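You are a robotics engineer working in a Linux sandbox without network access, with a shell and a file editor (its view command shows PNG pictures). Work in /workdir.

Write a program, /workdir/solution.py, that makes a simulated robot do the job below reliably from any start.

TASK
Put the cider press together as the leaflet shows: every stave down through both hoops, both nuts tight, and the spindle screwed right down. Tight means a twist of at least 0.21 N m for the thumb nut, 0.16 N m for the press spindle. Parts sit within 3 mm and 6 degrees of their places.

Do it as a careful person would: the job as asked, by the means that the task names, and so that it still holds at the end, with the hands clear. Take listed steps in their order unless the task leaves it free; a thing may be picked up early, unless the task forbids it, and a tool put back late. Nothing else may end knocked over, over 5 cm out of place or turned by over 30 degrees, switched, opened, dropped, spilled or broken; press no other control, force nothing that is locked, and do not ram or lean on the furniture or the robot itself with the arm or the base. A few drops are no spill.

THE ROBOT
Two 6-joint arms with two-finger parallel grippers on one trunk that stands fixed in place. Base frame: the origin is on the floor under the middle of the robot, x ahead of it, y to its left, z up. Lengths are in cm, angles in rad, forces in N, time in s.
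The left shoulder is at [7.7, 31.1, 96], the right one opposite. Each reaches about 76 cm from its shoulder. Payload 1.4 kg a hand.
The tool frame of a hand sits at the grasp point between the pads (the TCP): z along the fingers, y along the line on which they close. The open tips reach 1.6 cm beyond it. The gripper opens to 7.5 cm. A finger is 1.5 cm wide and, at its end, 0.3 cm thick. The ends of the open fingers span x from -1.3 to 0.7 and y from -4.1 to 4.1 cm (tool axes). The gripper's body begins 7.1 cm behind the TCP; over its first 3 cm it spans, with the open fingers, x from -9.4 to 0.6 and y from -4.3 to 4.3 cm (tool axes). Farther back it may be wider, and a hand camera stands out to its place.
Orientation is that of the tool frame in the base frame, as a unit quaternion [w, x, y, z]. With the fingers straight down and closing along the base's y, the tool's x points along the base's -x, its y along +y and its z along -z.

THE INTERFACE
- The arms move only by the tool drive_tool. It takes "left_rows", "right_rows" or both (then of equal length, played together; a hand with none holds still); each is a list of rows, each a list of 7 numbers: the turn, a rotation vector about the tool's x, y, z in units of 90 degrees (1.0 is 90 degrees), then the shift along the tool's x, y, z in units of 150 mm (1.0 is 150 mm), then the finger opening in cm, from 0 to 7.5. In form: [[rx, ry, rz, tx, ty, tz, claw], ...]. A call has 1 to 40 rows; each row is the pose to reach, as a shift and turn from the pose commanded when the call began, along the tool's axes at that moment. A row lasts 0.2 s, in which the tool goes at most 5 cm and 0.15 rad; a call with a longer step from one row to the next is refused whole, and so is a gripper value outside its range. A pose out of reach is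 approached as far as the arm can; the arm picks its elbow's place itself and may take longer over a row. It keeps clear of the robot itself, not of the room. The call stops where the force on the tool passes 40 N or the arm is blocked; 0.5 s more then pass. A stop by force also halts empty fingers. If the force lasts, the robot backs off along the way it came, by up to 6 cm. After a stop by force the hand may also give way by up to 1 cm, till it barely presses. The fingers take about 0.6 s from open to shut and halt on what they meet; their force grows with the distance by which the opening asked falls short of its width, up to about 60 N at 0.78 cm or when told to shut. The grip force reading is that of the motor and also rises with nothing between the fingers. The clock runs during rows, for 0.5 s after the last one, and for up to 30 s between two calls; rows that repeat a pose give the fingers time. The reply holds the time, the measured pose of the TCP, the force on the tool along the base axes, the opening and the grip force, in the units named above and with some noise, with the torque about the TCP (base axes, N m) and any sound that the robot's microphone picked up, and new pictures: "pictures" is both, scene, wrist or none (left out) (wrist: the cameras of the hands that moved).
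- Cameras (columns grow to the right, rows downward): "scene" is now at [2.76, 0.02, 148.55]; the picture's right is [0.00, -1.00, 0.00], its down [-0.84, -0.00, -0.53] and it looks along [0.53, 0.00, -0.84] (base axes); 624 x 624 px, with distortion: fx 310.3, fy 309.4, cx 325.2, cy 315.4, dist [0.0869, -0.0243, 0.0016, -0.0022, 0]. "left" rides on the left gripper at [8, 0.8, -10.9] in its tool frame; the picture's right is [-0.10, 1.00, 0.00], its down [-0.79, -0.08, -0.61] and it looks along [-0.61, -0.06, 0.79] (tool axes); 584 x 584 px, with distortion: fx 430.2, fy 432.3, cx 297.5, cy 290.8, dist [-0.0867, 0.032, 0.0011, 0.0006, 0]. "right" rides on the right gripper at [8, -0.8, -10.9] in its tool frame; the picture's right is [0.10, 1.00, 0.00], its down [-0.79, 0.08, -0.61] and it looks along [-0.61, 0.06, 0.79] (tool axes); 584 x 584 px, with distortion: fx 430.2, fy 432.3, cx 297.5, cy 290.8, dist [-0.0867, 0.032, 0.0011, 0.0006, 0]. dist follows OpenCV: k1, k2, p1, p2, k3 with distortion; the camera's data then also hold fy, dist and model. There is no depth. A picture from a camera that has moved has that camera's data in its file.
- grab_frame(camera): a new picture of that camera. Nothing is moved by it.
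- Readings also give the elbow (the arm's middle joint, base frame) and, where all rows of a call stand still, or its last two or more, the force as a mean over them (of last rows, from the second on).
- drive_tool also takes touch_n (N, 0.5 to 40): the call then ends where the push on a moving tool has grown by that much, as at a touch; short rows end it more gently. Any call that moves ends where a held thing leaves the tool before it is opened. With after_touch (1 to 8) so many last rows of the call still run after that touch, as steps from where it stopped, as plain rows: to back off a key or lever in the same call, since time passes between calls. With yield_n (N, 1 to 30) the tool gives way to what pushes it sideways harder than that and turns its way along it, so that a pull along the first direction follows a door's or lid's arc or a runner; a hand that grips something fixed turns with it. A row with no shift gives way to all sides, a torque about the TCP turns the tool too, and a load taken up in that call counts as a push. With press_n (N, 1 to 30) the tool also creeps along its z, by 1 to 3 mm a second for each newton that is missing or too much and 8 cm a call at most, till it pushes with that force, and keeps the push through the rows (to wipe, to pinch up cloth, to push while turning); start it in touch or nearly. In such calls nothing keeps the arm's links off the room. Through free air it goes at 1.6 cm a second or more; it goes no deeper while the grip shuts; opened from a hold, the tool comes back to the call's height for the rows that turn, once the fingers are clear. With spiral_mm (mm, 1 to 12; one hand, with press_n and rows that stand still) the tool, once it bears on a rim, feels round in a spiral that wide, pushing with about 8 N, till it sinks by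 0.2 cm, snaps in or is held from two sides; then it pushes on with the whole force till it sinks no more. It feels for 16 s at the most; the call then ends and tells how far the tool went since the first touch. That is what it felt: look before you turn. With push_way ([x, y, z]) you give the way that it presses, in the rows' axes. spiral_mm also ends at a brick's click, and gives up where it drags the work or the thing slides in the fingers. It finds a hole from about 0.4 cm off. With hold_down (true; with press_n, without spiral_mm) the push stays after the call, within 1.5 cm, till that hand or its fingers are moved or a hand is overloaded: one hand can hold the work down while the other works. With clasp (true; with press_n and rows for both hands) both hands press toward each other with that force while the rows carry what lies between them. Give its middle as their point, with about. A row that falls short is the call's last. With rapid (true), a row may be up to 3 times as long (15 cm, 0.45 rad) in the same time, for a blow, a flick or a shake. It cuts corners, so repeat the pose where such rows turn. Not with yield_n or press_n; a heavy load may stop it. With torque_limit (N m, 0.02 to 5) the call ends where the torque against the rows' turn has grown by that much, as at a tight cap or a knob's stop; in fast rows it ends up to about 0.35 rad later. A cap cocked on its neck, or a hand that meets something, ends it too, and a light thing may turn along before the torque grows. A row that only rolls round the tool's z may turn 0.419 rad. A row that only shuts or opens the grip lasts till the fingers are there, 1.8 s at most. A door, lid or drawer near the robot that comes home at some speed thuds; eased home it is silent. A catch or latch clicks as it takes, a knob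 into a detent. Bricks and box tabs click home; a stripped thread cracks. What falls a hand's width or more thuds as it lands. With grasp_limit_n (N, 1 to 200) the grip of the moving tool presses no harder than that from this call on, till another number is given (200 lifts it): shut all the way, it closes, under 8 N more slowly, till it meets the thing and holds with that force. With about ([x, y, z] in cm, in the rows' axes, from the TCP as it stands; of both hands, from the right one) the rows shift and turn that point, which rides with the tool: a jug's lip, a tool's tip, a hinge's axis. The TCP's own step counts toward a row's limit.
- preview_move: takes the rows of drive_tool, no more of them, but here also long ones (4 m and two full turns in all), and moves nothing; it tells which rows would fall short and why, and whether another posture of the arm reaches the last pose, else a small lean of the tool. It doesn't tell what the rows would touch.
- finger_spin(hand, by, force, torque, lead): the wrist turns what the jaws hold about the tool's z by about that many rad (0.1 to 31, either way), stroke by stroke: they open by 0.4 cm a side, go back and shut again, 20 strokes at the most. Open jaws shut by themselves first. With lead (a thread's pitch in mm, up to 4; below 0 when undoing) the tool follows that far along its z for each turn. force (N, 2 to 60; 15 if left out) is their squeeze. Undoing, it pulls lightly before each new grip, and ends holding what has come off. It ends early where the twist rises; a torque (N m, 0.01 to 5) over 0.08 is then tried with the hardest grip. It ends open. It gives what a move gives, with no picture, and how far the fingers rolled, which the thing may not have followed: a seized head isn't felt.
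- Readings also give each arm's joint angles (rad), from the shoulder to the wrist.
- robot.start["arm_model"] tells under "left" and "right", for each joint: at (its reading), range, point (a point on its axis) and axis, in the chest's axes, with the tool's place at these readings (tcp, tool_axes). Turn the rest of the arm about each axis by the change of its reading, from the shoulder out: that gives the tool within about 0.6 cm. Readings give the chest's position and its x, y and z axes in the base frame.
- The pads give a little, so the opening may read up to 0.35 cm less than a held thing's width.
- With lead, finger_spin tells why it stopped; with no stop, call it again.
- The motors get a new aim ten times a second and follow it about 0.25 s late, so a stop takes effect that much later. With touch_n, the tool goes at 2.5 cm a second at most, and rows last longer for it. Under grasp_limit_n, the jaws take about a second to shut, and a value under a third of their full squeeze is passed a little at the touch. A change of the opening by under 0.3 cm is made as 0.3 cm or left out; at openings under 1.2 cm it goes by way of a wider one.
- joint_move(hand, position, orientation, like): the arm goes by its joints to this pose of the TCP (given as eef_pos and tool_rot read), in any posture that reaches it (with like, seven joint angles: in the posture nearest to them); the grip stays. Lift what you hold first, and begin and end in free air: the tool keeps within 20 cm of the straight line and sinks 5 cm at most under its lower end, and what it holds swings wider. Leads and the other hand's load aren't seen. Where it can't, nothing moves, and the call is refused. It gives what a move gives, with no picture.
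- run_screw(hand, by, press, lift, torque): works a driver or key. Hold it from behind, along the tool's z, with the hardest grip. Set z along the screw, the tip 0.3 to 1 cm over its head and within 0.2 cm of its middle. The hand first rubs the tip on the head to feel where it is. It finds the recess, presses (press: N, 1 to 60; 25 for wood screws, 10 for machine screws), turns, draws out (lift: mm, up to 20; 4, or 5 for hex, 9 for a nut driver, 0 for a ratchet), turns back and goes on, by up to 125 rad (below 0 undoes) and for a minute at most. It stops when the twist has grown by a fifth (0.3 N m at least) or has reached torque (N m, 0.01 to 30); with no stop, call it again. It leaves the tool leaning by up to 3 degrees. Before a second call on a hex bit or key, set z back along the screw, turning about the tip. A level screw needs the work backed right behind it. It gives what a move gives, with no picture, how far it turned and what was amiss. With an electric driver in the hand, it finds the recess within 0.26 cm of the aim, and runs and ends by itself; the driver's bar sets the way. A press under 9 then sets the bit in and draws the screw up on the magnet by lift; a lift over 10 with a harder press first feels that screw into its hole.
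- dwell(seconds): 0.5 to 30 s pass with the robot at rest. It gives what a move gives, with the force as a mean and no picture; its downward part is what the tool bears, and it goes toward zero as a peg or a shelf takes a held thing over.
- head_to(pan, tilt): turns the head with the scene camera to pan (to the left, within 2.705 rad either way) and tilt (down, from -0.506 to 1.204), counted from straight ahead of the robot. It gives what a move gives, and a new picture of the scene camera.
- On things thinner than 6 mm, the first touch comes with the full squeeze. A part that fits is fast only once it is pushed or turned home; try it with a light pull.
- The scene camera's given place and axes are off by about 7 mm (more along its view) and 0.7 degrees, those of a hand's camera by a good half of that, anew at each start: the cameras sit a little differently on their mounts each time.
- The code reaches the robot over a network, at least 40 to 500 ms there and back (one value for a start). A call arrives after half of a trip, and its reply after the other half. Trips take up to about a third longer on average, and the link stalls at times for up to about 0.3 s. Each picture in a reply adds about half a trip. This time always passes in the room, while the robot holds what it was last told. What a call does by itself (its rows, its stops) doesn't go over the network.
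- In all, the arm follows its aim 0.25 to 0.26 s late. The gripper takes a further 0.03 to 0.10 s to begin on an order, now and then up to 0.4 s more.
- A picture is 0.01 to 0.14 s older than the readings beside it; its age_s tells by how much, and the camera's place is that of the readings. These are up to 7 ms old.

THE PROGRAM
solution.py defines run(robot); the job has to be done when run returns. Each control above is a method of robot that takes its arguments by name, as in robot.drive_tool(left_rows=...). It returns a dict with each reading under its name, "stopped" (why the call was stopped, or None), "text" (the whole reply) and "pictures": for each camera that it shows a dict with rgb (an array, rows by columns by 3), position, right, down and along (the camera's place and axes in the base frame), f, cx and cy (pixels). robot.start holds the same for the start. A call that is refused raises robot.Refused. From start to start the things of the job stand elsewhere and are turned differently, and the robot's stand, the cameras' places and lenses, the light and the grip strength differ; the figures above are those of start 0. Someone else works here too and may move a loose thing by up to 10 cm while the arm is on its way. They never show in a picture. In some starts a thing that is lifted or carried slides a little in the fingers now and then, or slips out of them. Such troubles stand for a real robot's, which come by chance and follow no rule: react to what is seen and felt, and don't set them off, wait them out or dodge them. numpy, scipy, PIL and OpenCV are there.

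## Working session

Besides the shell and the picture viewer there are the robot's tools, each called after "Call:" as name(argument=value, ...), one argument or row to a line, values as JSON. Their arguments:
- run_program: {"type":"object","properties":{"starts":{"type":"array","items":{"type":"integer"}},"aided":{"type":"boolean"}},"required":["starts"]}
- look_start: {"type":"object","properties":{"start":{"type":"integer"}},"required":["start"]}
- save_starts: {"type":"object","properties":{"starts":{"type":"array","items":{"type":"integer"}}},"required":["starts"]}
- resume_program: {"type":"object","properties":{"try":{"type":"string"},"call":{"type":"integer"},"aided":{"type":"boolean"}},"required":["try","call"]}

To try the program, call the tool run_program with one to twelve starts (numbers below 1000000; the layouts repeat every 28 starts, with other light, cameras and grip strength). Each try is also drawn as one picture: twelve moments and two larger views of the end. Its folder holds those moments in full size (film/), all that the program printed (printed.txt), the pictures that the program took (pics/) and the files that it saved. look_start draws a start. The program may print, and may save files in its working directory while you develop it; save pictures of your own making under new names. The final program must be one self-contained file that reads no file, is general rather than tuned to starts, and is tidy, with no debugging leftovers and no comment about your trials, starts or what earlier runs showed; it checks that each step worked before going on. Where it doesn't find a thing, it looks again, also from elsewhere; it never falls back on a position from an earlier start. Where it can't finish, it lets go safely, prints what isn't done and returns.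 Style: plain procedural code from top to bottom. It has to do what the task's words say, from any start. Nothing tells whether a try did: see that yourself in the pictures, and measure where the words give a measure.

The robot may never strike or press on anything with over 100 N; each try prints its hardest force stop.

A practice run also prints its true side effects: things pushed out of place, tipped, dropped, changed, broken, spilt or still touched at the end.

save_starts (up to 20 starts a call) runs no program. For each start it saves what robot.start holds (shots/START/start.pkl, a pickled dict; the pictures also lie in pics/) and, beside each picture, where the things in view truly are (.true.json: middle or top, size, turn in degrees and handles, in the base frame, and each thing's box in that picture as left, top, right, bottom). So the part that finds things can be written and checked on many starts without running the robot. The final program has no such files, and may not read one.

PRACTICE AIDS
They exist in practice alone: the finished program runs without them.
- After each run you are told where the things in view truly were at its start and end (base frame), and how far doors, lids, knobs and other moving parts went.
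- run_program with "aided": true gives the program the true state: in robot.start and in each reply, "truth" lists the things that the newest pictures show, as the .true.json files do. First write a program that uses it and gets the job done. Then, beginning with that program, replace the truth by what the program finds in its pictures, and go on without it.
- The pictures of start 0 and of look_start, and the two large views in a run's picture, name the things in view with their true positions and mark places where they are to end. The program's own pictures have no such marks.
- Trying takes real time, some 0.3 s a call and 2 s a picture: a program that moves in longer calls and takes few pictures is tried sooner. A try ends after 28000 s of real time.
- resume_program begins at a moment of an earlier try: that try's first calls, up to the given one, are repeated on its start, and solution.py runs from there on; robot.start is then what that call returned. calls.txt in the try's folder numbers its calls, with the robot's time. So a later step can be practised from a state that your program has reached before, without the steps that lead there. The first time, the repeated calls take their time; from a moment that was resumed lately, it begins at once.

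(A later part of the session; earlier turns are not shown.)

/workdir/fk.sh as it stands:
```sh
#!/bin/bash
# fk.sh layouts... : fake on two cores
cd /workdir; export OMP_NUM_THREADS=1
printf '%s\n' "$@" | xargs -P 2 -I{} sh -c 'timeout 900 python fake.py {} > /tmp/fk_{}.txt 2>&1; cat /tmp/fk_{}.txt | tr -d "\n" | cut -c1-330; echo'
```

```bash
cd /workdir; cat /tmp/fk_all.txt; ps aux | grep -E "fake|fk.sh" | head; cat runs/024_start1/out.txt | cut -c1-220 | head -120
```

```text
1 Stopped: I cannot reach to put in the stave    t=444 calls=157 pics=113 cpu=51 awk 9.9 drags 0 fetch 0 relays ['sleeve', 'stave'] minworth 0.56 drops ['1.8', '1.8', '1.2'] strokes [] fell ['stave', 'stave'] reach 0

0 Stopped: I cannot reach to put in the stave    t=571 calls=202 pics=127 cpu=245 awk 6.3 drags 3 fetch 0 relays ['plunger', 'spindle'] minworth 0.56 drops ['1.8', '1.8', '1.8', '1.8', '1.2'] strokes [] fell ['hoop', 'stave'] reach 0

2 Stopped: I cannot reach to put in the stave    t=499 calls=177 pics=118 cpu=200 awk 5.1 drags 2 fetch 0 relays ['beam'] minworth 0.59 drops ['1.2', '1.2'] strokes [] fell ['stave'] reach 0

3 Stopped: I cannot reach to put in the beam    t=624 calls=218 pics=151 cpu=33 awk 0.0 drags 1 fetch 0 relays [] minworth 0.60 drops ['1.2'] strokes [] fell ['hoop', 'beam'] reach 0

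4 Stopped: I cannot reach to put in the stave    t=556 calls=198 pics=124 cpu=64 awk 4.3 drags 4 fetch 0 relays ['plunger'] minworth 0.59 drops ['1.2', '1.2'] strokes [] fell ['stave'] reach 0

5 Stopped: I cannot reach to put in the sleeve    t=666 calls=227 pics=150 cpu=101 awk 0.0 drags 2 fetch 0 relays ['plunger'] minworth -0.44 drops ['1.8', '1.8'] strokes [] fell ['stave', 'sleeve'] reach 0

6 The press is put together.    t=1182 calls=413 pics=216 cpu=84 awk 6.6 drags 4 fetch 0 relays ['plunger', 'spindle', 'stave'] minworth 0.40 drops ['1.8', '1.8', '1.8', '1.2', '0.6'] strokes ['150', '160', '150', '120'] fell ['stave'] reach 0

7 The press is put together.    t=1097 calls=400 pics=211 cpu=46 awk 7.3 drags 2 fetch 0 relays ['spindle', 'beam'] minworth 0.15 drops ['1.2', '1.2'] strokes ['200', '70', '200', '120'] fell ['stave', 'nut'] reach 0

8 Stopped: the arms are in each other's way    t=928 calls=324 pics=186 cpu=76 awk 4.7 drags 3 fetch 0 relays ['plunger', 'spindle'] minworth 0.26 drops ['1.2'] strokes ['160', '150', '160'] fell [] reach 0

9 The press is put together.    t=1235 calls=428 pics=223 cpu=112 awk 3.8 drags 3 fetch 0 relays ['beam', 'plunger', 'sleeve', 'hoop', 'stave'] minworth 0.52 drops ['1.2'] strokes ['130', '180', '130', '140'] fell ['stave', 'sleeve', 'sleeve'] reach 0

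11 The press is put together.    t=1062 calls=342 pics=197 cpu=51 awk 6.3 drags 0 fetch 0 relays ['beam', 'spindle'] minworth 0.52 drops [] strokes ['160', '200', '170', '200'] fell ['stave'] reach 0

10 The press is put together.    t=1187 calls=414 pics=215 cpu=161 awk 9.8 drags 3 fetch 0 relays ['plunger', 'spindle', 'sleeve', 'nut', 'beam'] minworth 0.40 drops ['0.6', '1.8', '1.8'] strokes ['170', '130', '190', '140'] fell [] reach 0

12 The press is put together.    t=986 calls=345 pics=199 cpu=73 awk 4.9 drags 0 fetch 0 relays ['spindle'] minworth -0.28 drops ['1.8', '1.8'] strokes ['140', '200', '140', '160'] fell ['stave', 'spindle'] reach 0

13 Stopped: I cannot reach to put in the stave    t=581 calls=184 pics=118 cpu=47 awk 0.0 drags 1 fetch 0 relays ['plunger'] minworth 0.70 drops ['0.6'] strokes [] fell ['stave', 'stave'] reach 0

14 Stopped: I cannot reach to put in the stave    t=599 calls=217 pics=127 cpu=84 awk 13.2 drags 4 fetch 0 relays ['plunger', 'spindle'] minworth 0.50 drops ['1.8', '1.8', '1.2'] strokes [] fell ['stave'] reach 0

15 Stopped: I cannot reach to put in the nut    t=714 calls=264 pics=175 cpu=64 awk 10.6 drags 1 fetch 0 relays ['stave'] minworth 0.36 drops ['0.6', '0.6', '0.6'] strokes [] fell ['stave', 'nut', 'nut'] reach 0

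17 The press is put together.    t=1106 calls=407 pics=211 cpu=51 awk 9.9 drags 2 fetch 0 relays ['stave', 'beam'] minworth 0.48 drops ['1.8', '0.6'] strokes ['70', '200', '70', '120'] fell ['stave', 'stave'] reach 0

16 The press is put together.    t=1038 calls=357 pics=200 cpu=59 awk 0.6 drags 1 fetch 0 relays ['beam', 'nut'] minworth 0.32 drops ['1.2', '1.2', '1.2'] strokes ['190', '200', '200', '150'] fell ['stave', 'nut'] reach 0

18 The press is put together.    t=1025 calls=378 pics=200 cpu=25 awk 11.2 drags 0 fetch 0 relays [] minworth 0.28 drops ['0.6', '1.2', '1.8', '1.8'] strokes ['160', '60', '160', '110'] fell ['stave'] reach 0

19 The press is put together.    t=1116 calls=368 pics=202 cpu=54 awk 0.0 drags 2 fetch 0 relays ['hoop'] minworth 0.58 drops ['0.6', '0.6', '1.2'] strokes ['200', '200', '200', '160'] fell ['stave', 'sleeve'] reach 0

20 The press is put together.    t=1070 calls=365 pics=201 cpu=35 awk 0.0 drags 1 fetch 0 relays ['hoop'] minworth 0.33 drops ['1.2'] strokes ['160', '200', '160', '150'] fell ['stave', 'stave', 'plunger'] reach 0

22 The press is put together.    t=1075 calls=356 pics=203 cpu=72 awk 0.6 drags 0 fetch 0 relays ['stave', 'stave'] minworth 0.22 drops ['1.8', '0.6'] strokes ['200', '150', '200', '150'] fell ['stave', 'stave'] reach 0

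23 The press is put together.    t=1040 calls=353 pics=201 cpu=43 awk 0.0 drags 1 fetch 0 relays ['beam'] minworth 0.33 drops [] strokes ['160', '200', '170', '150'] fell ['plunger', 'sleeve'] reach 0

24 Stopped: I cannot reach to put in the stave    t=534 calls=191 pics=124 cpu=91 awk 5.1 drags 2 fetch 0 relays ['sleeve'] minworth 0.59 drops ['1.2'] strokes [] fell ['stave', 'stave', 'stave'] reach 0

21 The press is put together.    t=1277 calls=448 pics=223 cpu=229 awk 11.2 drags 3 fetch 0 relays ['sleeve', 'stave', 'plunger', 'sleeve', 'beam'] minworth 0.15 drops ['1.8', '0.6', '1.2'] strokes ['120', '160', '120', '130'] fell ['stave', 'stave', 'plunger', 'plunger', 'sleeve'] reach 0

26 Stopped: I cannot reach to put in the beam    t=768 calls=278 pics=164 cpu=67 awk 2.0 drags 3 fetch 5 relays ['hoop', 'plunger', 'beam'] minworth 0.51 drops ['1.8'] strokes [] fell ['hoop', 'beam'] reach 0

25 The press is put together.    t=1134 calls=395 pics=214 cpu=101 awk 5.4 drags 2 fetch 0 relays ['sleeve', 'hoop', 'hoop', 'beam', 'nut'] minworth 0.51 drops ['1.2'] strokes ['120', '190', '120', '140'] fell ['hoop', 'beam', 'nut'] reach 0

agent     6504  0.0  0.1   5260  4148 ?        S    14:27   0:00 /bin/bash ./fk.sh 0 1 2 3 4 5 6 7 8 9 10 11 12 13 14 15 16 17 18 19 20 21 22 23 24 25 26 27
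agent     6514  0.0  0.0   3660  2416 ?        S    14:27   0:00 xargs -P 2 -I{} sh -c timeout 900 python fake.py {} > /tmp/fk_{}.txt 2>&1; cat /tmp/fk_{}.txt | tr -d "\n" | cut -c1-330; echo
agent     6701  0.0  0.1   5260  4252 ?        S    14:47   0:00 sh -c timeout 900 python fake.py 27 > /tmp/fk_27.txt 2>&1; cat /tmp/fk_27.txt | tr -d "\n" | cut -c1-330; echo
agent     6702  0.0  0.0   7696  3264 ?        S    14:47   0:00 timeout 900 python fake.py 27
agent     6717  0.0  0.0   4324  2616 ?        S    14:48   0:00 grep -E fake|fk.sh
[378 795] newkey taken 
[378 795]   see1 l lea:51/0.04 rac:150/0.64 blo:78/0.59 spi:43/0.53 |u|=2.4
[380 799]   see2 l lea:0/0.00 rac:169/0.56 |u|=0.5
[380 799]   VIEWS 1 beam (left left) (((62.60 41.30 76.90) 10))
[380 799]     spot beam [64.55 40.67 75.15] yaw -33 tilt 0 0.48 0.17  -1.23 no
[380 799]     spot beam [63.93 41.25 75.44] yaw 147 tilt 160 0.48 0.25  -0.78 
[380 799]     spot beam [64.56 40.67 75.14] yaw 147 tilt 0 0.48 0.18  -1.24 no
[380 799]     spot beam [62.83 41.37 75.52] yaw -33 tilt 160 0.41 0.16  -1.09 no
[380 799]     spot beam [63.21 39.94 75.64] yaw -31 tilt 90 0.30 0.16  -1.08 no
[380 799]     spot beam [64.77 41.76 75.66] yaw 139 tilt 90 0.28 0.21  0.46 
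[380 799]     spot beam [60.87 43.24 75.45] yaw 147 tilt 160 0.08 0.22  -0.77 
[380 799]     spot beam [62.11 42.27 75.15] yaw 147 tilt 0 0.19 0.13  -1.23 no
[380 799]     spot beam [61.05 41.91 75.65] yaw 148 tilt 90 0.13 0.16  -0.13 
[380 799]     spot beam [65.03 39.94 75.48] yaw -33 tilt 160 0.47 0.16  -1.26 no
[380 799]     spot beam [66.96 39.10 75.14] yaw -33 tilt 0 0.40 0.13  0.07 
[380 799]     spot beam [65.96 39.87 75.55] yaw -33 tilt 90 0.30 0.11  -0.34 
[380 799]     spot beam [59.75 45.16 75.14] yaw -98 tilt 0 -0.40 0.02  -0.55 
[380 799]     spot beam [63.67 40.71 76.95] yaw 149 tilt 10 0.81 0.75 P 0.23 
[380 799]     spot beam [63.68 40.71 76.95] yaw 149 tilt 10 0.80 0.75 P 0.23 
[380 799]     spot beam [63.68 40.71 76.95] yaw 149 tilt 10 0.80 0.75 P 0.23 
[380 799]     spot beam [63.68 40.71 76.95] yaw 149 tilt 10 0.81 0.75 P 0.23 
[380 799]     spot beam [63.57 40.71 76.40] yaw 149 tilt 170 0.80 0.78 P 0.35 
[380 799]     spot beam [65.37 39.70 76.63] yaw -31 tilt 10 0.67 0.41 P 0.17 
[380 799]     spot beam [63.57 40.72 76.40] yaw 149 tilt 170 0.80 0.78 P 0.35 
[380 799]     spot beam [63.75 40.88 76.39] yaw 148 tilt 47 0.66 0.30 P -0.90 no
[380 799]     spot beam [63.85 41.34 75.81] yaw 146 tilt 142 0.60 0.34 P -0.87 no
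[380 799]     spot beam [63.94 41.26 75.48] yaw 149 tilt 36 0.44 0.28 P -0.66 no
[380 799]     spot beam [63.12 42.06 76.04] yaw 145 tilt 131 0.42 0.33 P -0.50 
[380 799]     spot beam [64.98 39.94 76.70] yaw -31 tilt 10 0.68 0.43 P 0.25 
[380 799]     spot beam [59.82 45.17 75.07] yaw -99 tilt 2 -0.40 0.01 P -0.61 
[380 799]   see3 l bea:216/0.79 rac:137/0.69 |u|=0.3
[380 799]     truth-belief beam [-1.03 0.53 0.58] tilt 10 pan [-0.79 0.54 -0.03]
[382 808]   see4 l lea:0/0.00 rac:106/0.45 |u|=1.7
[384 813]   see5 l lea:167/0.05 pan:229/0.48 rac:184/0.63 sta:34/0.51 sta:9/0.28 sta:2/0.11 sta:1/0.00 sta:45/0.55 sta:42/0.44 sta:6/0.32 sta:20/0.44 sta:12/0.30 sta:27/0.31 hoo:291/0.44 plu:34/0.31 blo:58/0.42 spi:31/0.
[384 813]   VIEWS 2 beam (left left) (((62.60 41.30 76.90) 10))
[384 813]     spot beam [63.44 41.57 75.49] yaw -39 tilt 161 0.15 0.18  -0.80 
[384 813]     spot beam [63.23 40.36 75.68] yaw -33 tilt 90 0.24 0.10  -0.66 
[384 813]     spot beam [62.95 41.52 75.50] yaw 140 tilt 160 0.15 0.16  -0.70 
[384 813]     spot beam [63.80 41.25 75.68] yaw 144 tilt 90 0.25 0.11  -0.09 
[384 813]     spot beam [63.20 39.65 75.21] yaw -24 tilt 0 0.11 0.17  -1.20 no
[384 813]     spot beam [63.72 40.64 75.17] yaw 155 tilt 0 0.16 0.12  -1.22 no
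[384 813]     spot beam [65.21 40.16 75.47] yaw -39 tilt 161 0.13 0.16  -0.88 no
[384 813]     spot beam [65.74 40.72 75.42] yaw 140 tilt 160 0.16 0.20  -0.46 
[384 813]     spot beam [65.86 40.09 75.63] yaw -40 tilt 90 0.17 0.17  0.26 
[384 813]     spot beam [58.96 42.12 75.63] yaw -25 tilt 90 0.03 0.09  -0.37 
[384 813]     spot beam [59.00 41.51 75.56] yaw -21 tilt 161 0.09 0.18  -1.33 no
[384 813]     spot beam [60.26 43.24 75.49] yaw 149 tilt 160 0.07 0.10  -0.74 
[384 813]     spot beam [63.52 40.79 76.42] yaw 149 tilt 170 0.71 0.74  0.35 
[384 813]     spot beam [62.49 41.39 76.61] yaw -31 tilt 170 0.55 0.57 P 0.45 
[384 813]     spot beam [63.67 41.09 76.29] yaw -34 tilt 41 0.46 0.28 P -0.53 no
[384 813]     spot beam [63.51 40.79 76.42] yaw -31 tilt 170 0.71 0.74 P 0.35 
[384 813]     spot beam [62.25 41.27 76.76] yaw -31 tilt 36 0.35 0.24 P -0.51 no
[384 813]     spot beam [61.86 41.70 77.11] yaw -31 tilt 58 0.38 0.35 P -0.73 
[384 813]     spot beam [63.84 41.39 75.86] yaw -35 tilt 173 0.50 0.49 P -0.52 
[384 813]     spot beam [63.51 40.79 76.42] yaw 149 tilt 170 0.71 0.74 P 0.35 
[384 813]     spot beam [63.61 40.78 76.97] yaw 149 tilt 10 0.71 0.73 P 0.20 
[384 813]     spot beam [63.51 40.78 76.42] yaw 149 tilt 170 0.71 0.74 P 0.35 
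[384 813]     spot beam [62.61 41.54 76.79] yaw -33 tilt 58 0.40 0.28 P -0.48 
[384 813]     spot beam [63.61 40.78 76.97] yaw -31 tilt 10 0.71 0.72 P 0.20 
[384 813]     spot beam [61.94 41.77 77.28] yaw -31 tilt 10 0.46 0.42 P 0.12 
[384 813]     spot beam [63.51 40.79 76.42] yaw 149 tilt 170 0.71 0.74 P 0.35 
[384 813]   see6 l bea:151/0.72 lea:167/0.05 pan:229/0.48 rac:163/0.72 sta:34/0.51 sta:9/0.28 sta:1/0.04 sta:1/0.00 sta:45/0.55 sta:42/0.44 sta:6/0.31 sta:20/0.44 sta:12/0.30 sta:26/0.32 hoo:289/0.44 plu:34/0.31 blo:58/0
[384 813]     truth-belief beam [-0.99 0.59 0.54] tilt 10 pan [-0.78 0.50 -0.03]
[386 827]   see7 l lea:0/0.00 rac:109/0.47 |u|=0.6
[388 830]   see8 l lea:138/0.06 pan:64/0.46 rac:103/0.55 blo:74/0.59 spi:46/0.64 |u|=1.6
[388 830]   VIEWS 3 beam (left left) (((62.60 41.30 76.90) 10))
[388 830]     spot beam [64.14 41.27 75.16] yaw 146 tilt 0 0.34 0.20  -1.28 no
[388 830]     spot beam [64.21 41.23 75.17] yaw -34 tilt 0 0.34 0.19  -1.26 no
[388 830]     spot beam [63.84 41.42 75.44] yaw 146 tilt 160 0.47 0.26  -0.77 
[388 830]     spot beam [64.29 42.14 75.62] yaw 140 tilt 90 0.73 0.20  0.39 
[388 830]     spot beam [63.59 41.44 75.47] yaw -39 tilt 161 0.47 0.20  -0.63 
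[388 830]     spot beam [63.86 41.31 75.59] yaw -34 tilt 90 0.45 0.15  0.00 
[388 830]     spot beam [61.46 43.04 75.45] yaw 146 tilt 160 0.20 0.27  -0.76 
[388 830]     spot beam [61.92 42.81 75.10] yaw -34 tilt 0 0.13 0.16  -1.29 no
[388 830]     spot beam [61.49 43.10 75.10] yaw 146 tilt 0 0.09 0.16  -1.12 no
[388 830]     spot beam [60.40 42.49 75.50] yaw -32 tilt 160 0.03 0.16  -1.11 no
[388 830]     spot beam [61.32 43.07 75.55] yaw -34 tilt 90 0.22 0.14  0.06 
[388 830]     spot beam [61.03 43.94 75.57] yaw 146 tilt 90 0.15 0.17  0.05 
[388 830]     spot beam [63.58 40.77 76.36] yaw 149 tilt 170 0.79 0.77  0.35 
[388 830]     spot beam [63.89 41.61 75.44] yaw -29 tilt 149 0.59 0.38 P -1.01 no
[388 830]     spot beam [64.11 41.66 75.78] yaw 142 tilt 70 0.62 0.34 P 0.38 
[388 830]     spot beam [63.86 41.06 76.64] yaw 147 tilt 8 0.67 0.46 P -0.32 
[388 830]     spot beam [63.68 40.77 76.91] yaw 149 tilt 10 0.80 0.73 P 0.21 
[388 830]     spot beam [63.68 40.77 76.91] yaw -31 tilt 10 0.80 0.73 P 0.21 
[388 830]     spot beam [63.58 40.77 76.36] yaw -31 tilt 170 0.79 0.77 P 0.35 
[388 830]     spot beam [64.11 41.65 75.79] yaw 142 tilt 70 0.62 0.34 P 0.38 
[388 830]     spot beam [64.06 41.51 76.15] yaw 143 tilt 120 0.50 0.34 P -0.76 
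[388 830]     spot beam [63.68 40.77 76.91] yaw -31 tilt 10 0.80 0.73 P 0.21 
[388 830]     spot beam [63.83 41.38 75.91] yaw 150 tilt 35 0.55 0.23 P -0.91 no
[388 830]     spot beam [63.58 40.77 76.36] yaw -31 tilt 170 0.79 0.77 P 0.35 
[388 830]     spot beam [63.68 40.77 76.91] yaw 149 tilt 10 0.80 0.73 P 0.21 
[388 830]     spot beam [63.58 40.77 76.36] yaw 149 tilt 170 0.79 0.77 P 0.35 
[388 830]   see9 l bea:156/0.77 lea:138/0.06 pan:64/0.46 rac:77/0.73 blo:74/0.60 spi:46/0.65 |u|=0.9
[388 830]     truth-belief beam [-1.01 0.51 0.58] tilt 10 pan [-0.77 0.49 -0.03]
[390 843]   see10 l lea:0/0.00 rac:119/0.47 |u|=1.1
[392 847]   see11 l lea:140/0.03 pan:59/0.50 rac:101/0.55 blo:74/0.59 spi:46/0.69 |u|=1.6
[392 847]   VIEWS 4 beam (left left) (((62.60 41.30 76.90) 10))
[392 847]     spot beam [63.68 42.10 75.60] yaw 146 tilt 90 0.44 0.18  -0.01 
[392 847]     spot beam [63.96 41.05 75.23] yaw 148 tilt 0 0.36 0.18  -1.22 no
[392 847]     spot beam [63.36 41.62 75.63] yaw -34 tilt 90 0.44 0.14  -0.03 
[392 847]     spot beam [63.73 41.48 75.45] yaw 146 tilt 160 0.41 0.25  -0.76 
[392 847]     spot beam [65.13 42.29 75.21] yaw -42 tilt 1 0.18 0.24  0.74 
[392 847]     spot beam [63.47 41.19 75.50] yaw -34 tilt 160 0.36 0.21  -1.09 no
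[392 847]     spot beam [61.49 43.59 75.60] yaw 146 tilt 90 0.29 0.18  0.02 
[392 847]     spot beam [60.86 43.47 75.11] yaw 146 tilt 0 0.10 0.17  -1.25 no
[392 847]     spot beam [60.96 43.35 75.47] yaw 146 tilt 160 0.24 0.28  -0.75 
[392 847]     spot beam [66.60 39.16 75.55] yaw -42 tilt 90 0.28 0.14  1.23 
[392 847]     spot beam [66.00 39.97 75.12] yaw -34 tilt 0 0.44 0.22  -0.82 no
[392 847]     spot beam [61.44 43.08 75.12] yaw -34 tilt 0 0.14 0.17  -1.17 no
[392 847]     spot beam [63.58 40.77 76.37] yaw 149 tilt 170 0.79 0.76  0.36 
[392 847]     spot beam [63.58 40.76 76.37] yaw -31 tilt 170 0.79 0.76 P 0.36 
[392 847]     spot beam [63.68 41.76 75.42] yaw -31 tilt 32 0.31 0.26 P -0.64 no
[392 847]     spot beam [62.77 41.97 76.10] yaw -30 tilt 33 0.54 0.21 P -1.15 no
[392 847]     spot beam [63.68 40.76 76.92] yaw -31 tilt 10 0.80 0.72 P 0.23 
[392 847]     spot beam [63.68 40.76 76.92] yaw -31 tilt 10 0.80 0.72 P 0.22 
[392 847]     spot beam [62.87 41.70 76.47] yaw -36 tilt 51 0.66 0.23 P -0.65 
[392 847]     spot beam [62.86 41.75 76.51] yaw -31 tilt 29 0.53 0.24 P -1.14 no
[392 847]     spot beam [62.83 41.22 76.51] yaw -31 tilt 170 0.65 0.66 P 0.36 
[392 847]     spot beam [63.43 41.60 75.56] yaw -38 tilt 110 0.49 0.27 P 0.15 
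[392 847]     spot beam [64.24 41.36 75.77] yaw 149 tilt 133 0.58 0.51 P -0.93 no
```

```bash
cd /workdir; wc -l p/*.py
```

```text
   168 p/01_geometry.py
   167 p/02_shapes.py
   198 p/03_edges.py
   279 p/04_belief.py
   237 p/05_moves.py
   236 p/06_find.py
   196 p/07_plan.py
   141 p/07b_look.py
   253 p/08_work.py
   100 p/09_screw.py
   158 p/09b_pan.py
    76 p/09c_run.py
    84 p/dev.py
    37 p/x1.py
    63 p/x2.py
    16 p/x3.py
    47 p/x4.py
    40 p/x5.py
    22 p/x6.py
     4 p/x7.py
  2522 total
```

```bash
cd /workdir; cat p/01_geometry.py p/02_shapes.py
```

```text
"""Assembles the cider press with both arms.

Lengths are in cm, angles in rad, and a pose is a 4 x 4 matrix. Every part is known as a few convex solids. Their edges are
fitted to the pictures, and one Kalman filter keeps the parts' poses together with the errors of the arms and cameras.
"""
import cv2
import numpy as np
from scipy.sparse.csgraph import dijkstra
from scipy.spatial import ConvexHull
from scipy.spatial.transform import Rotation

HANDS = ('left', 'right')
OTHER = {'left': 'right', 'right': 'left'}
SIDE = {'left': 1, 'right': -1}
EX, EY, UP = np.eye(3)
TABLE = 74.
RANDOM = np.random.default_rng(0)
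NOW = {}


# ---------------------------------------------------------------- geometry

def norm(v):
    return np.linalg.norm(v, axis=-1)


def unit(v):
    return v / (norm(v)[..., None] + 1e-12)


def rot(v):
    """Rotation matrices of rotation vectors."""
    v = np.asarray(v, float)
    half = norm(v)[..., None, None] / (2 * np.pi)
    K = np.cross(np.eye(3), v[..., None, :])
    return np.eye(3) + np.sinc(2 * half) * K + .5 * np.sinc(half) ** 2 * K @ K


def turn(axis, angle):
    return rot(np.multiply.outer(angle, axis))


def rotvec(R):
    return Rotation.from_matrix(R).as_rotvec()


def pose(R=np.eye(3), p=np.zeros(3)):
    T = np.zeros(np.broadcast_shapes(R.shape[:-2], np.shape(p)[:-1]) + (4, 4))
    T[..., :3, :3], T[..., :3, 3], T[..., 3, 3] = R, p, 1
    return T


def inv(T):
    return np.linalg.inv(T)


def carried(T, points):
    """Points given in the frames T, in the outer frame."""
    return np.asarray(points, float) @ np.swapaxes(T[..., :3, :3], -1, -2) + T[..., None, :3, 3]


def shifted(T, by):
    return pose(T[..., :3, :3], T[..., :3, 3] + by)


def raised(T, by):
    return shifted(T, np.multiply.outer(by, UP))


def backed(T, by):
    return shifted(T, -by * T[..., :3, 2])


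def swung(T, centre, angles):
    """T turned about the upright line through centre."""
    return pose(turn(UP, angles), centre) @ shifted(T, -centre)


def twisted(T, d):
    """T shifted by d[:3] and turned by d[3:] about its own origin, along the outer axes."""
    return pose(rot(d[..., 3:]) @ T[..., :3, :3], T[..., :3, 3] + d[..., :3])


def twist_to(A, B):
    return np.r_[B[:3, 3] - A[:3, 3], rotvec(B[:3, :3] @ A[:3, :3].T)]


def twist_at(origin, point):
    """Turns a twist about origin into the same twist about point."""
    M = np.eye(6)
    M[:3, 3:] = np.cross(np.eye(3), origin - point)
    return M


def both(R):
    return np.kron(np.eye(2), R)


def heading(v):
    return np.arctan2(v[..., 1], v[..., 0])


def wrapped(a, period=2 * np.pi):
    return (a + period / 2) % period - period / 2


def leaning(towards, tilt):
    """Tool axes with the fingers leaning from straight down towards a heading; they close level."""
    return turn(UP, towards) @ turn(EY, -np.asarray(tilt)) @ np.diag([-1., 1, -1])


def grid(*ranges):
    return [a.ravel() for a in np.meshgrid(*ranges, indexing='ij')]


# ---------------------------------------------------------------- the arms

SHOULDER = {hand: np.array([6., 30. * SIDE[hand], 96.]) for hand in HANDS}
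LINKS = np.array([26.4, 25.224, 7.4])
ELBOW_KINK = .2402
TCP = np.array([4.4, 0, 16.63])
LIMITS = np.array([[-2.58, 2.58], [-1.535, 2.059], [.42, 3.054], [-1.535, 1.535], [-1.25, 1.25], [-2.059, 2.059]])
TIPS = 1.57


def chain(hand, q):
    """For joint angles q: the places of shoulder, elbow and both wrist joints, the wrist link's axes, and the tool's pose."""
    lean = np.cumsum(q[..., 1:4], -1) - [0, ELBOW_KINK, 0]
    base = turn(UP, q[..., 0])
    out = np.cumsum(np.insert(LINKS * np.sin(lean), 0, 2, -1), -1)
    high = np.cumsum(np.insert(LINKS * np.cos(lean), 0, 0, -1), -1)
    points = SHOULDER[hand] + out[..., None] * base[..., None, :, 0] + high[..., None] * UP
    wrist = base @ turn(EY, lean[..., 2])
    R = wrist @ turn(EX, q[..., 4]) @ turn(UP, q[..., 5])
    return points, wrist, pose(R, points[..., 3, :] + R @ TCP)


def forward(hand, q):
    return chain(hand, q)[2]


def inverse(hand, T):
    """Joint angles for tool poses; beyond reach the elbow's angle falls below its limit."""
    R = T[..., :3, :3]
    w = T[..., :3, 3] - R @ TCP - SHOULDER[hand]
    M = turn(UP, -heading(w)) @ R
    pitch = np.arctan2(M[..., 0, 2], M[..., 2, 2]) % (2 * np.pi)
    out, high = norm(w[..., :2]) - 2 - LINKS[2] * np.sin(pitch), w[..., 2] - LINKS[2] * np.cos(pitch)
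    elbow = np.arccos(np.clip((out ** 2 + high ** 2 - LINKS[0] ** 2 - LINKS[1] ** 2) / (2 * LINKS[0] * LINKS[1]), -1, 1))
    upper = np.arctan2(out, high) - np.arctan2(LINKS[1] * np.sin(elbow), LINKS[0] + LINKS[1] * np.cos(elbow))
    elbow = elbow + ELBOW_KINK
    return np.stack([heading(w), upper, elbow, pitch - upper - elbow, -np.arcsin(np.clip(M[..., 1, 2], -1, 1)),
                     np.arctan2(M[..., 1, 0], M[..., 1, 1])], -1)


def slack(q):
    """How far joint angles are from their limits."""
    return np.minimum(q - LIMITS[:, 0], LIMITS[:, 1] - q).min(-1)


def weight_torques(hand, q, load):
    """What the links and a load (kg) put on the four joints that bear them, in N m."""
    points, wrist, T = chain(hand, q)
    middles = (points[..., :-1, :] + points[..., 1:, :]) / 2
    centres = np.concatenate([middles, points[..., 3:, :] + 5 * T[..., None, :3, 2], T[..., None, :3, 3]], -2)
    masses = np.triu(np.tile([1.3, 1., .5, 1., load], (4, 1)))
    moments = masses @ centres - masses.sum(1)[:, None] * points
    return (np.cross(moments, -.0981 * UP) * np.swapaxes(wrist[..., [1, 1, 1, 0]], -1, -2)).sum(-1)


# ---------------------------------------------------------------- what the things look like

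GREEN, RED, WOOD, BLACK, STEEL, BRASS, BROWN, HOLE, WHITE = range(9)
# brightness, red - green and blue - green of each paint, and how far its brightness can be trusted
PAINT = np.array([[150, -30, -35, .5], [110, 140, -5, .2], [150, 45, -45, .2], [45, 0, 0, 1], [170, 0, 0, 0],
                  [150, 30, -110, .2], [90, 35, -30, .5], [25, 5, -5, 1], [210, 0, 0, .5]], float)
ROD, ROD_TOP, FLOOR, HOOP_TOP, SLOT = 8.5, 18., 3., 6.2, 5.
BEAM_TOP, BUSH_TOP, SHAFT, KNOB = 1.74, 2.3, 6.55, 2.32


def rect(x0, x1, y0, y1, z):
    return [[x0, y0, z], [x1, y0, z], [x1, y1, z], [x0, y1, z]]


def box(x0, x1, y0, y1, z0, z1):
    return rect(x0, x1, y0, y1, z0) + rect(x0, x1, y0, y1, z1)


def lathe(profile, x=0., y=0., n=20):
    k = 2 / (1 + np.cos(np.pi / n))
    return [[x + k * r * np.cos(a), y + k * r * np.sin(a), z] for r, z in profile for a in np.arange(n) * 2 * np.pi / n]


def tube(r, z0, z1, x=0., y=0., n=20):
    return lathe([(r, z0), (r, z1)], x, y, n)


def bore(r, z, x=0.):
    return tube(r, z - .01, z + .005, x, n=16)


def model(solids):
    """Joins convex solids [(points, paint)] into arrays of their corners, face planes and edges."""
    corners, planes, ends, normals, areas, count = [], [], [], [], [], 0
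    for points, _ in solids:
        hull = ConvexHull(np.asarray(points, float))
        areas.append(hull.area)
        eq = hull.equations
        face = np.argmax(eq[:, :3] @ eq[:, :3].T > 1 - 1e-7, axis=1)
        edges = np.array([(tri[(k + 1) % 3], tri[(k + 2) % 3], face[i], face[j]) for i, tri in enumerate(hull.simplices)
                          for k, j in enumerate(hull.neighbors[i]) if j > i and face[i] != face[j]])
        corners.append(hull.points)
        planes.append(eq[np.unique(face)])
        ends.append(edges[:, :2] + count)
        normals.append(eq[edges[:, 2:], :3])
        count += len(points)
    return dict(points=np.vstack(corners), npoints=np.array([len(c) for c in corners]), planes=np.vstack(planes),
                nplanes=np.array([len(p) for p in planes]), ends=np.vstack(ends), normals=np.vstack(normals),
                paint=np.array([paint for _, paint in solids]), corners=corners, areas=areas,
                middle=np.average([c.mean(0) for c in corners], 0, areas))


def pan_solids():
    red = [box(-11, 11, -8, 8, 2.4, FLOOR), box(-11, 11, 7.6, 8, FLOOR, 3.97), box(-1.5, 1.5, -10.8, -8, 2.4, FLOOR)]
    for s in (-1, 1):
        red += [box(s * 11, s * 10.6, -8, 8, FLOOR, 3.97), box(s * 11, s * 1.1, -8, -7.6, FLOOR, 3.97),
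                box(s * 1.5, s * 1.1, -10.8, -8, FLOOR, 3.78)]
        red += [tube(.9, 0, 2.4, s * 9.26, y, 16) for y in (-6.25, 6.25)]
    rods = [lathe([(.39, FLOOR), (.39, ROD_TOP - .1), (.3, ROD_TOP)], x, 0, 16) for x in (-ROD, ROD)]
    return [(p, RED) for p in red] + [(p, STEEL) for p in rods]


def hoop_solids():
    k = np.tan(np.pi / 10)

    def bar(near, far, z):
        return [[r, s * r * k, z] for r in (near, far) for s in (-1, 1)]

    def web(half, z):
        side = np.array([[4.23, half, z], [5.79, half, z]])
        return [*side, *(side * [1, -1, 1]) @ turn(UP, np.pi / 5).T, [5.79, 5.79 * k, z]]

    steel = []
    for low, top in ((0, 1.2), (5, HOOP_TOP)):
        sector = [bar(5.69, 6.02, low) + bar(5.69, 6.02, top - .1) + bar(5.79, 6.02, top),
                  bar(4.04, 4.33, low) + bar(4.04, 4.33, top - .1) + bar(4.04, 4.23, top),
                  web(1.23, low) + web(1.23, top - .1) + web(1.33, top)]
        steel += [np.array(p) @ turn(UP, i * np.pi / 5).T for i in range(10) for p in sector]
    steel += [np.array(box(5.83, 6.14, -.39, .39, 1.2, 5)) @ turn(UP, a).T for a in np.radians([54, 126, 234, 306])]
    steel += [box(s * 6.02, s * 9.8, -1.28, 1.28, 5.62, HOOP_TOP) for s in (-1, 1)]
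    return [(p, STEEL) for p in steel] + [(bore(.49, HOOP_TOP, x), GREEN) for x in (-ROD, ROD)]


def finger_solids(s):
    cuts = [rect(back, front, 0, s * thick, z) for z, back, front, thick in
            ((TIPS, -.57, .58, .3), (-1.2, -2.7, .62, .75), (-4.2, -5.4, .65, 2.))]
    return [(cuts[0] + cuts[1], BLACK), (cuts[1] + cuts[2], BLACK)]


def palm_solids(s):
    return [(box(-9.4, .8, -5.5, 5.5, -8.6, -5.9), BLACK), (tube(2.9, -19, -8.6, -4.4, n=10), BLACK),
            (box(-2, 8.2, -.7 + .5 * s, .7 + .5 * s, -12.9, -11.6), BLACK), (box(7.8, 10.4, .8 * s - 1.3, .8 * s + 1.3, -13.6, -11.4), BLACK)]


MODEL = {kind: model(solids) for kind, solids in dict(
    pan=pan_solids(),
    hoop=hoop_solids(),
    stave=[(box(-1.15, 1.15, -.6, .6, .2, 8.8) + box(-.95, .95, -.4, .4, 0, 9), WOOD)],
    rack=[(box(-12, 12, -4.8, 4.8, 0, 2.75), BROWN)],
    plunger=[(tube(3.9, 0, 1.5, n=32), WOOD), (tube(1.19, 1.5, 9.6), WOOD), (tube(1.19, 9.6, 10.5), STEEL)],
    sleeve=[(tube(.98, 0, 5.6), BLACK), (bore(.5, 5.6), HOLE), (bore(.5, .005), HOLE)],
    nut=[(lathe([(1.49, .6), (1.49, 1.52), (1.42, 1.6)], n=24), BRASS), (tube(1., 0, .6), BRASS), (bore(.46, 1.6), HOLE)],
    beam=[(box(-10, 10, -1.6, 1.6, 0, BEAM_TOP), RED), (tube(1.2, BEAM_TOP, BUSH_TOP), BRASS), (bore(.8, BUSH_TOP), HOLE),
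          (bore(.49, BEAM_TOP, -ROD), HOLE), (bore(.49, BEAM_TOP, ROD), HOLE)],
    spindle=[(lathe([(.37, 0), (.47, .1), (.47, 2.3)], n=16), STEEL), (tube(.58, 2.3, SHAFT, n=16), STEEL),
             (tube(KNOB - .03, SHAFT + .03, SHAFT + 1.53, n=24), BLACK)],
    block=[(box(-3, 3, -3, 3, 0, 3.3), BROWN), (bore(.66, 3.3), HOLE)],
    leaflet=[(np.array(box(0, .3, -20.8, 20.8, 0, 29.4)) @ turn(EY, .515).T, WHITE)],
    trunk=[(box(-8, 17.5, -44, 44, 70, 86), BLACK)] + [(tube(6.5, 86, 101, 6, y, 8), BLACK) for y in (-30, 30)],
    wrist=[(box(-9.5, -2.9, -3, 3, -3, 3), BLACK), (box(-6, 3.3, -3.3, 3.3, -10.7, -3), BLACK)],
    link=[(box(-3.6, 3.6, -3.4, 3.4, -2, 26), WHITE)]).items()}
FINGER = {s: model(finger_solids(s)) for s in (-1, 1)}
KNUCKLE = {s: model([(box(-7, .7, 0, s * 2.3, -6.8, -4.2), BLACK)]) for s in (-1, 1)}
PALM = {hand: model(palm_solids(SIDE[hand])) for hand in HANDS}
ROUND = ('plunger', 'sleeve', 'nut', 'spindle')
# How well a thing that is in its place fits its outline, compared with the others.
CRISP = dict(spindle=.55, hoop=.8, nut=.85, pan=1.15)
MASS = dict(hoop=.4, stave=.02, plunger=.1, sleeve=.03, beam=.3, nut=.06, spindle=.06)

# For keeping clear, a thing is a few upright prisms: x, y, bottom, top, half length, half width, corner radius, wall.
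BULK = {kind: np.array([[*p, 0, 0][:7] + [p[7] if len(p) > 7 else 99] for p in prisms], float) for kind, prisms in dict(
    pan=[(0, 0, 0, FLOOR, 11, 8), (0, 0, FLOOR, 4, 11, 8, 0, .4), (0, -9.4, 2.4, 3.8, 1.5, 1.4),
         (-ROD, 0, FLOOR, ROD_TOP, 0, 0, .4), (ROD, 0, FLOOR, ROD_TOP, 0, 0, .4)],
    hoop=[(0, 0, 0, HOOP_TOP, 0, 0, 6.15, 2.05), (-7.9, 0, 5.6, HOOP_TOP, 1.9, 1.3), (7.9, 0, 5.6, HOOP_TOP, 1.9, 1.3)],
    stave=[(0, 0, 0, 9, 1.15, .6)],
    rack=[(0, 0, 0, 2.75, 12, 4.8)],
    plunger=[(0, 0, 0, 1.5, 0, 0, 3.9), (0, 0, 1.5, 10.5, 0, 0, 1.2)],
    sleeve=[(0, 0, 0, 5.6, 0, 0, 1)],
    nut=[(0, 0, 0, 1.6, 0, 0, 1.5)],
    beam=[(0, 0, 0, BEAM_TOP - .2, 10, 1.6), (0, 0, 1, BUSH_TOP, 0, 0, 1.2)],
    spindle=[(0, 0, 0, SHAFT, 0, 0, .6), (0, 0, SHAFT, SHAFT + 1.56, 0, 0, KNOB)],
    block=[(0, 0, 0, 3.3, 3, 3)],
    leaflet=[(x, 0, 0, top, 2.5, 21) for x, top in ((2.5, 9), (7.5, 18), (12.5, 26))],
    press=[(0, 0, 0, 4, 11, 8), (0, 0, 4, 12, 0, 0, 6.2), (0, 0, 4, 18.4, 10, 1.6)],
    trunk=[(5, 0, 0, 87, 12.5, 44), (-2.5, 0, 0, 160, 0, 0, 4.5)]).items()}


def skin(prisms, step=1.5):
    """Points spread over the sides of prisms."""
    points = []
    for x, y, bottom, top, a, b, r, _ in prisms:
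        if r:
            ring = r * turn(UP, np.linspace(0, 2 * np.pi, int(2 * np.pi * r / step) + 4, endpoint=False))[:, :2, 0]
        else:
            ring = np.transpose(grid(np.linspace(-a, a, int(2 * a / step) + 2), np.linspace(-b, b, int(2 * b / step) + 2)))
            ring = ring[(np.abs(ring) == [a, b]).any(1)]
        points += [[x + u, y + v, z] for u, v in ring for z in np.linspace(bottom, top, int((top - bottom) / step / 1.5) + 2)]
    return np.array(points)


def hand_balls(hand):
    """Balls that fill a hand, in its tool frame: x, y, z, radius, and the side to which the opening moves them."""
    balls = []
    for z, back, r in ((1.42, -.6, .16), (.8, -1.15, .21), (0, -1.8, .28), (-.8, -2.4, .35), (-1.7, -3.15, .48),
                       (-2.7, -4.1, .7), (-3.8, -5.1, .95), (-5.2, -7.2, 1.15), (-6.2, -9.4, 1.15)):
        for x in np.linspace(back + r, .62 - r, int((.62 - back - 2 * r) / max(.9, 1.8 * r)) + 2):
            balls += [(x, s * r, z, r, s) for s in (-1, 1)]
    balls += [(x, y, -7.4, 1.45, 0) for x, y in zip(*grid(np.linspace(-8.1, -.5, 4), np.linspace(-3.8, 3.8, 4)))]
    balls += [(-4.4, 0, z, 3.2, 0) for z in (-10.5, -13.5, -16.6)]
    balls += [(x, .5 * SIDE[hand], -12.2, 1., 0) for x in np.arange(-1, 7.5, 1.3)]
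    return np.array(balls + [(8.9, .8 * SIDE[hand], -12.2, 2., 0)])


SKIN = {kind: skin(prisms) for kind, prisms in BULK.items() if kind != 'trunk'}
BALLS = {hand: hand_balls(hand) for hand in HANDS}
```

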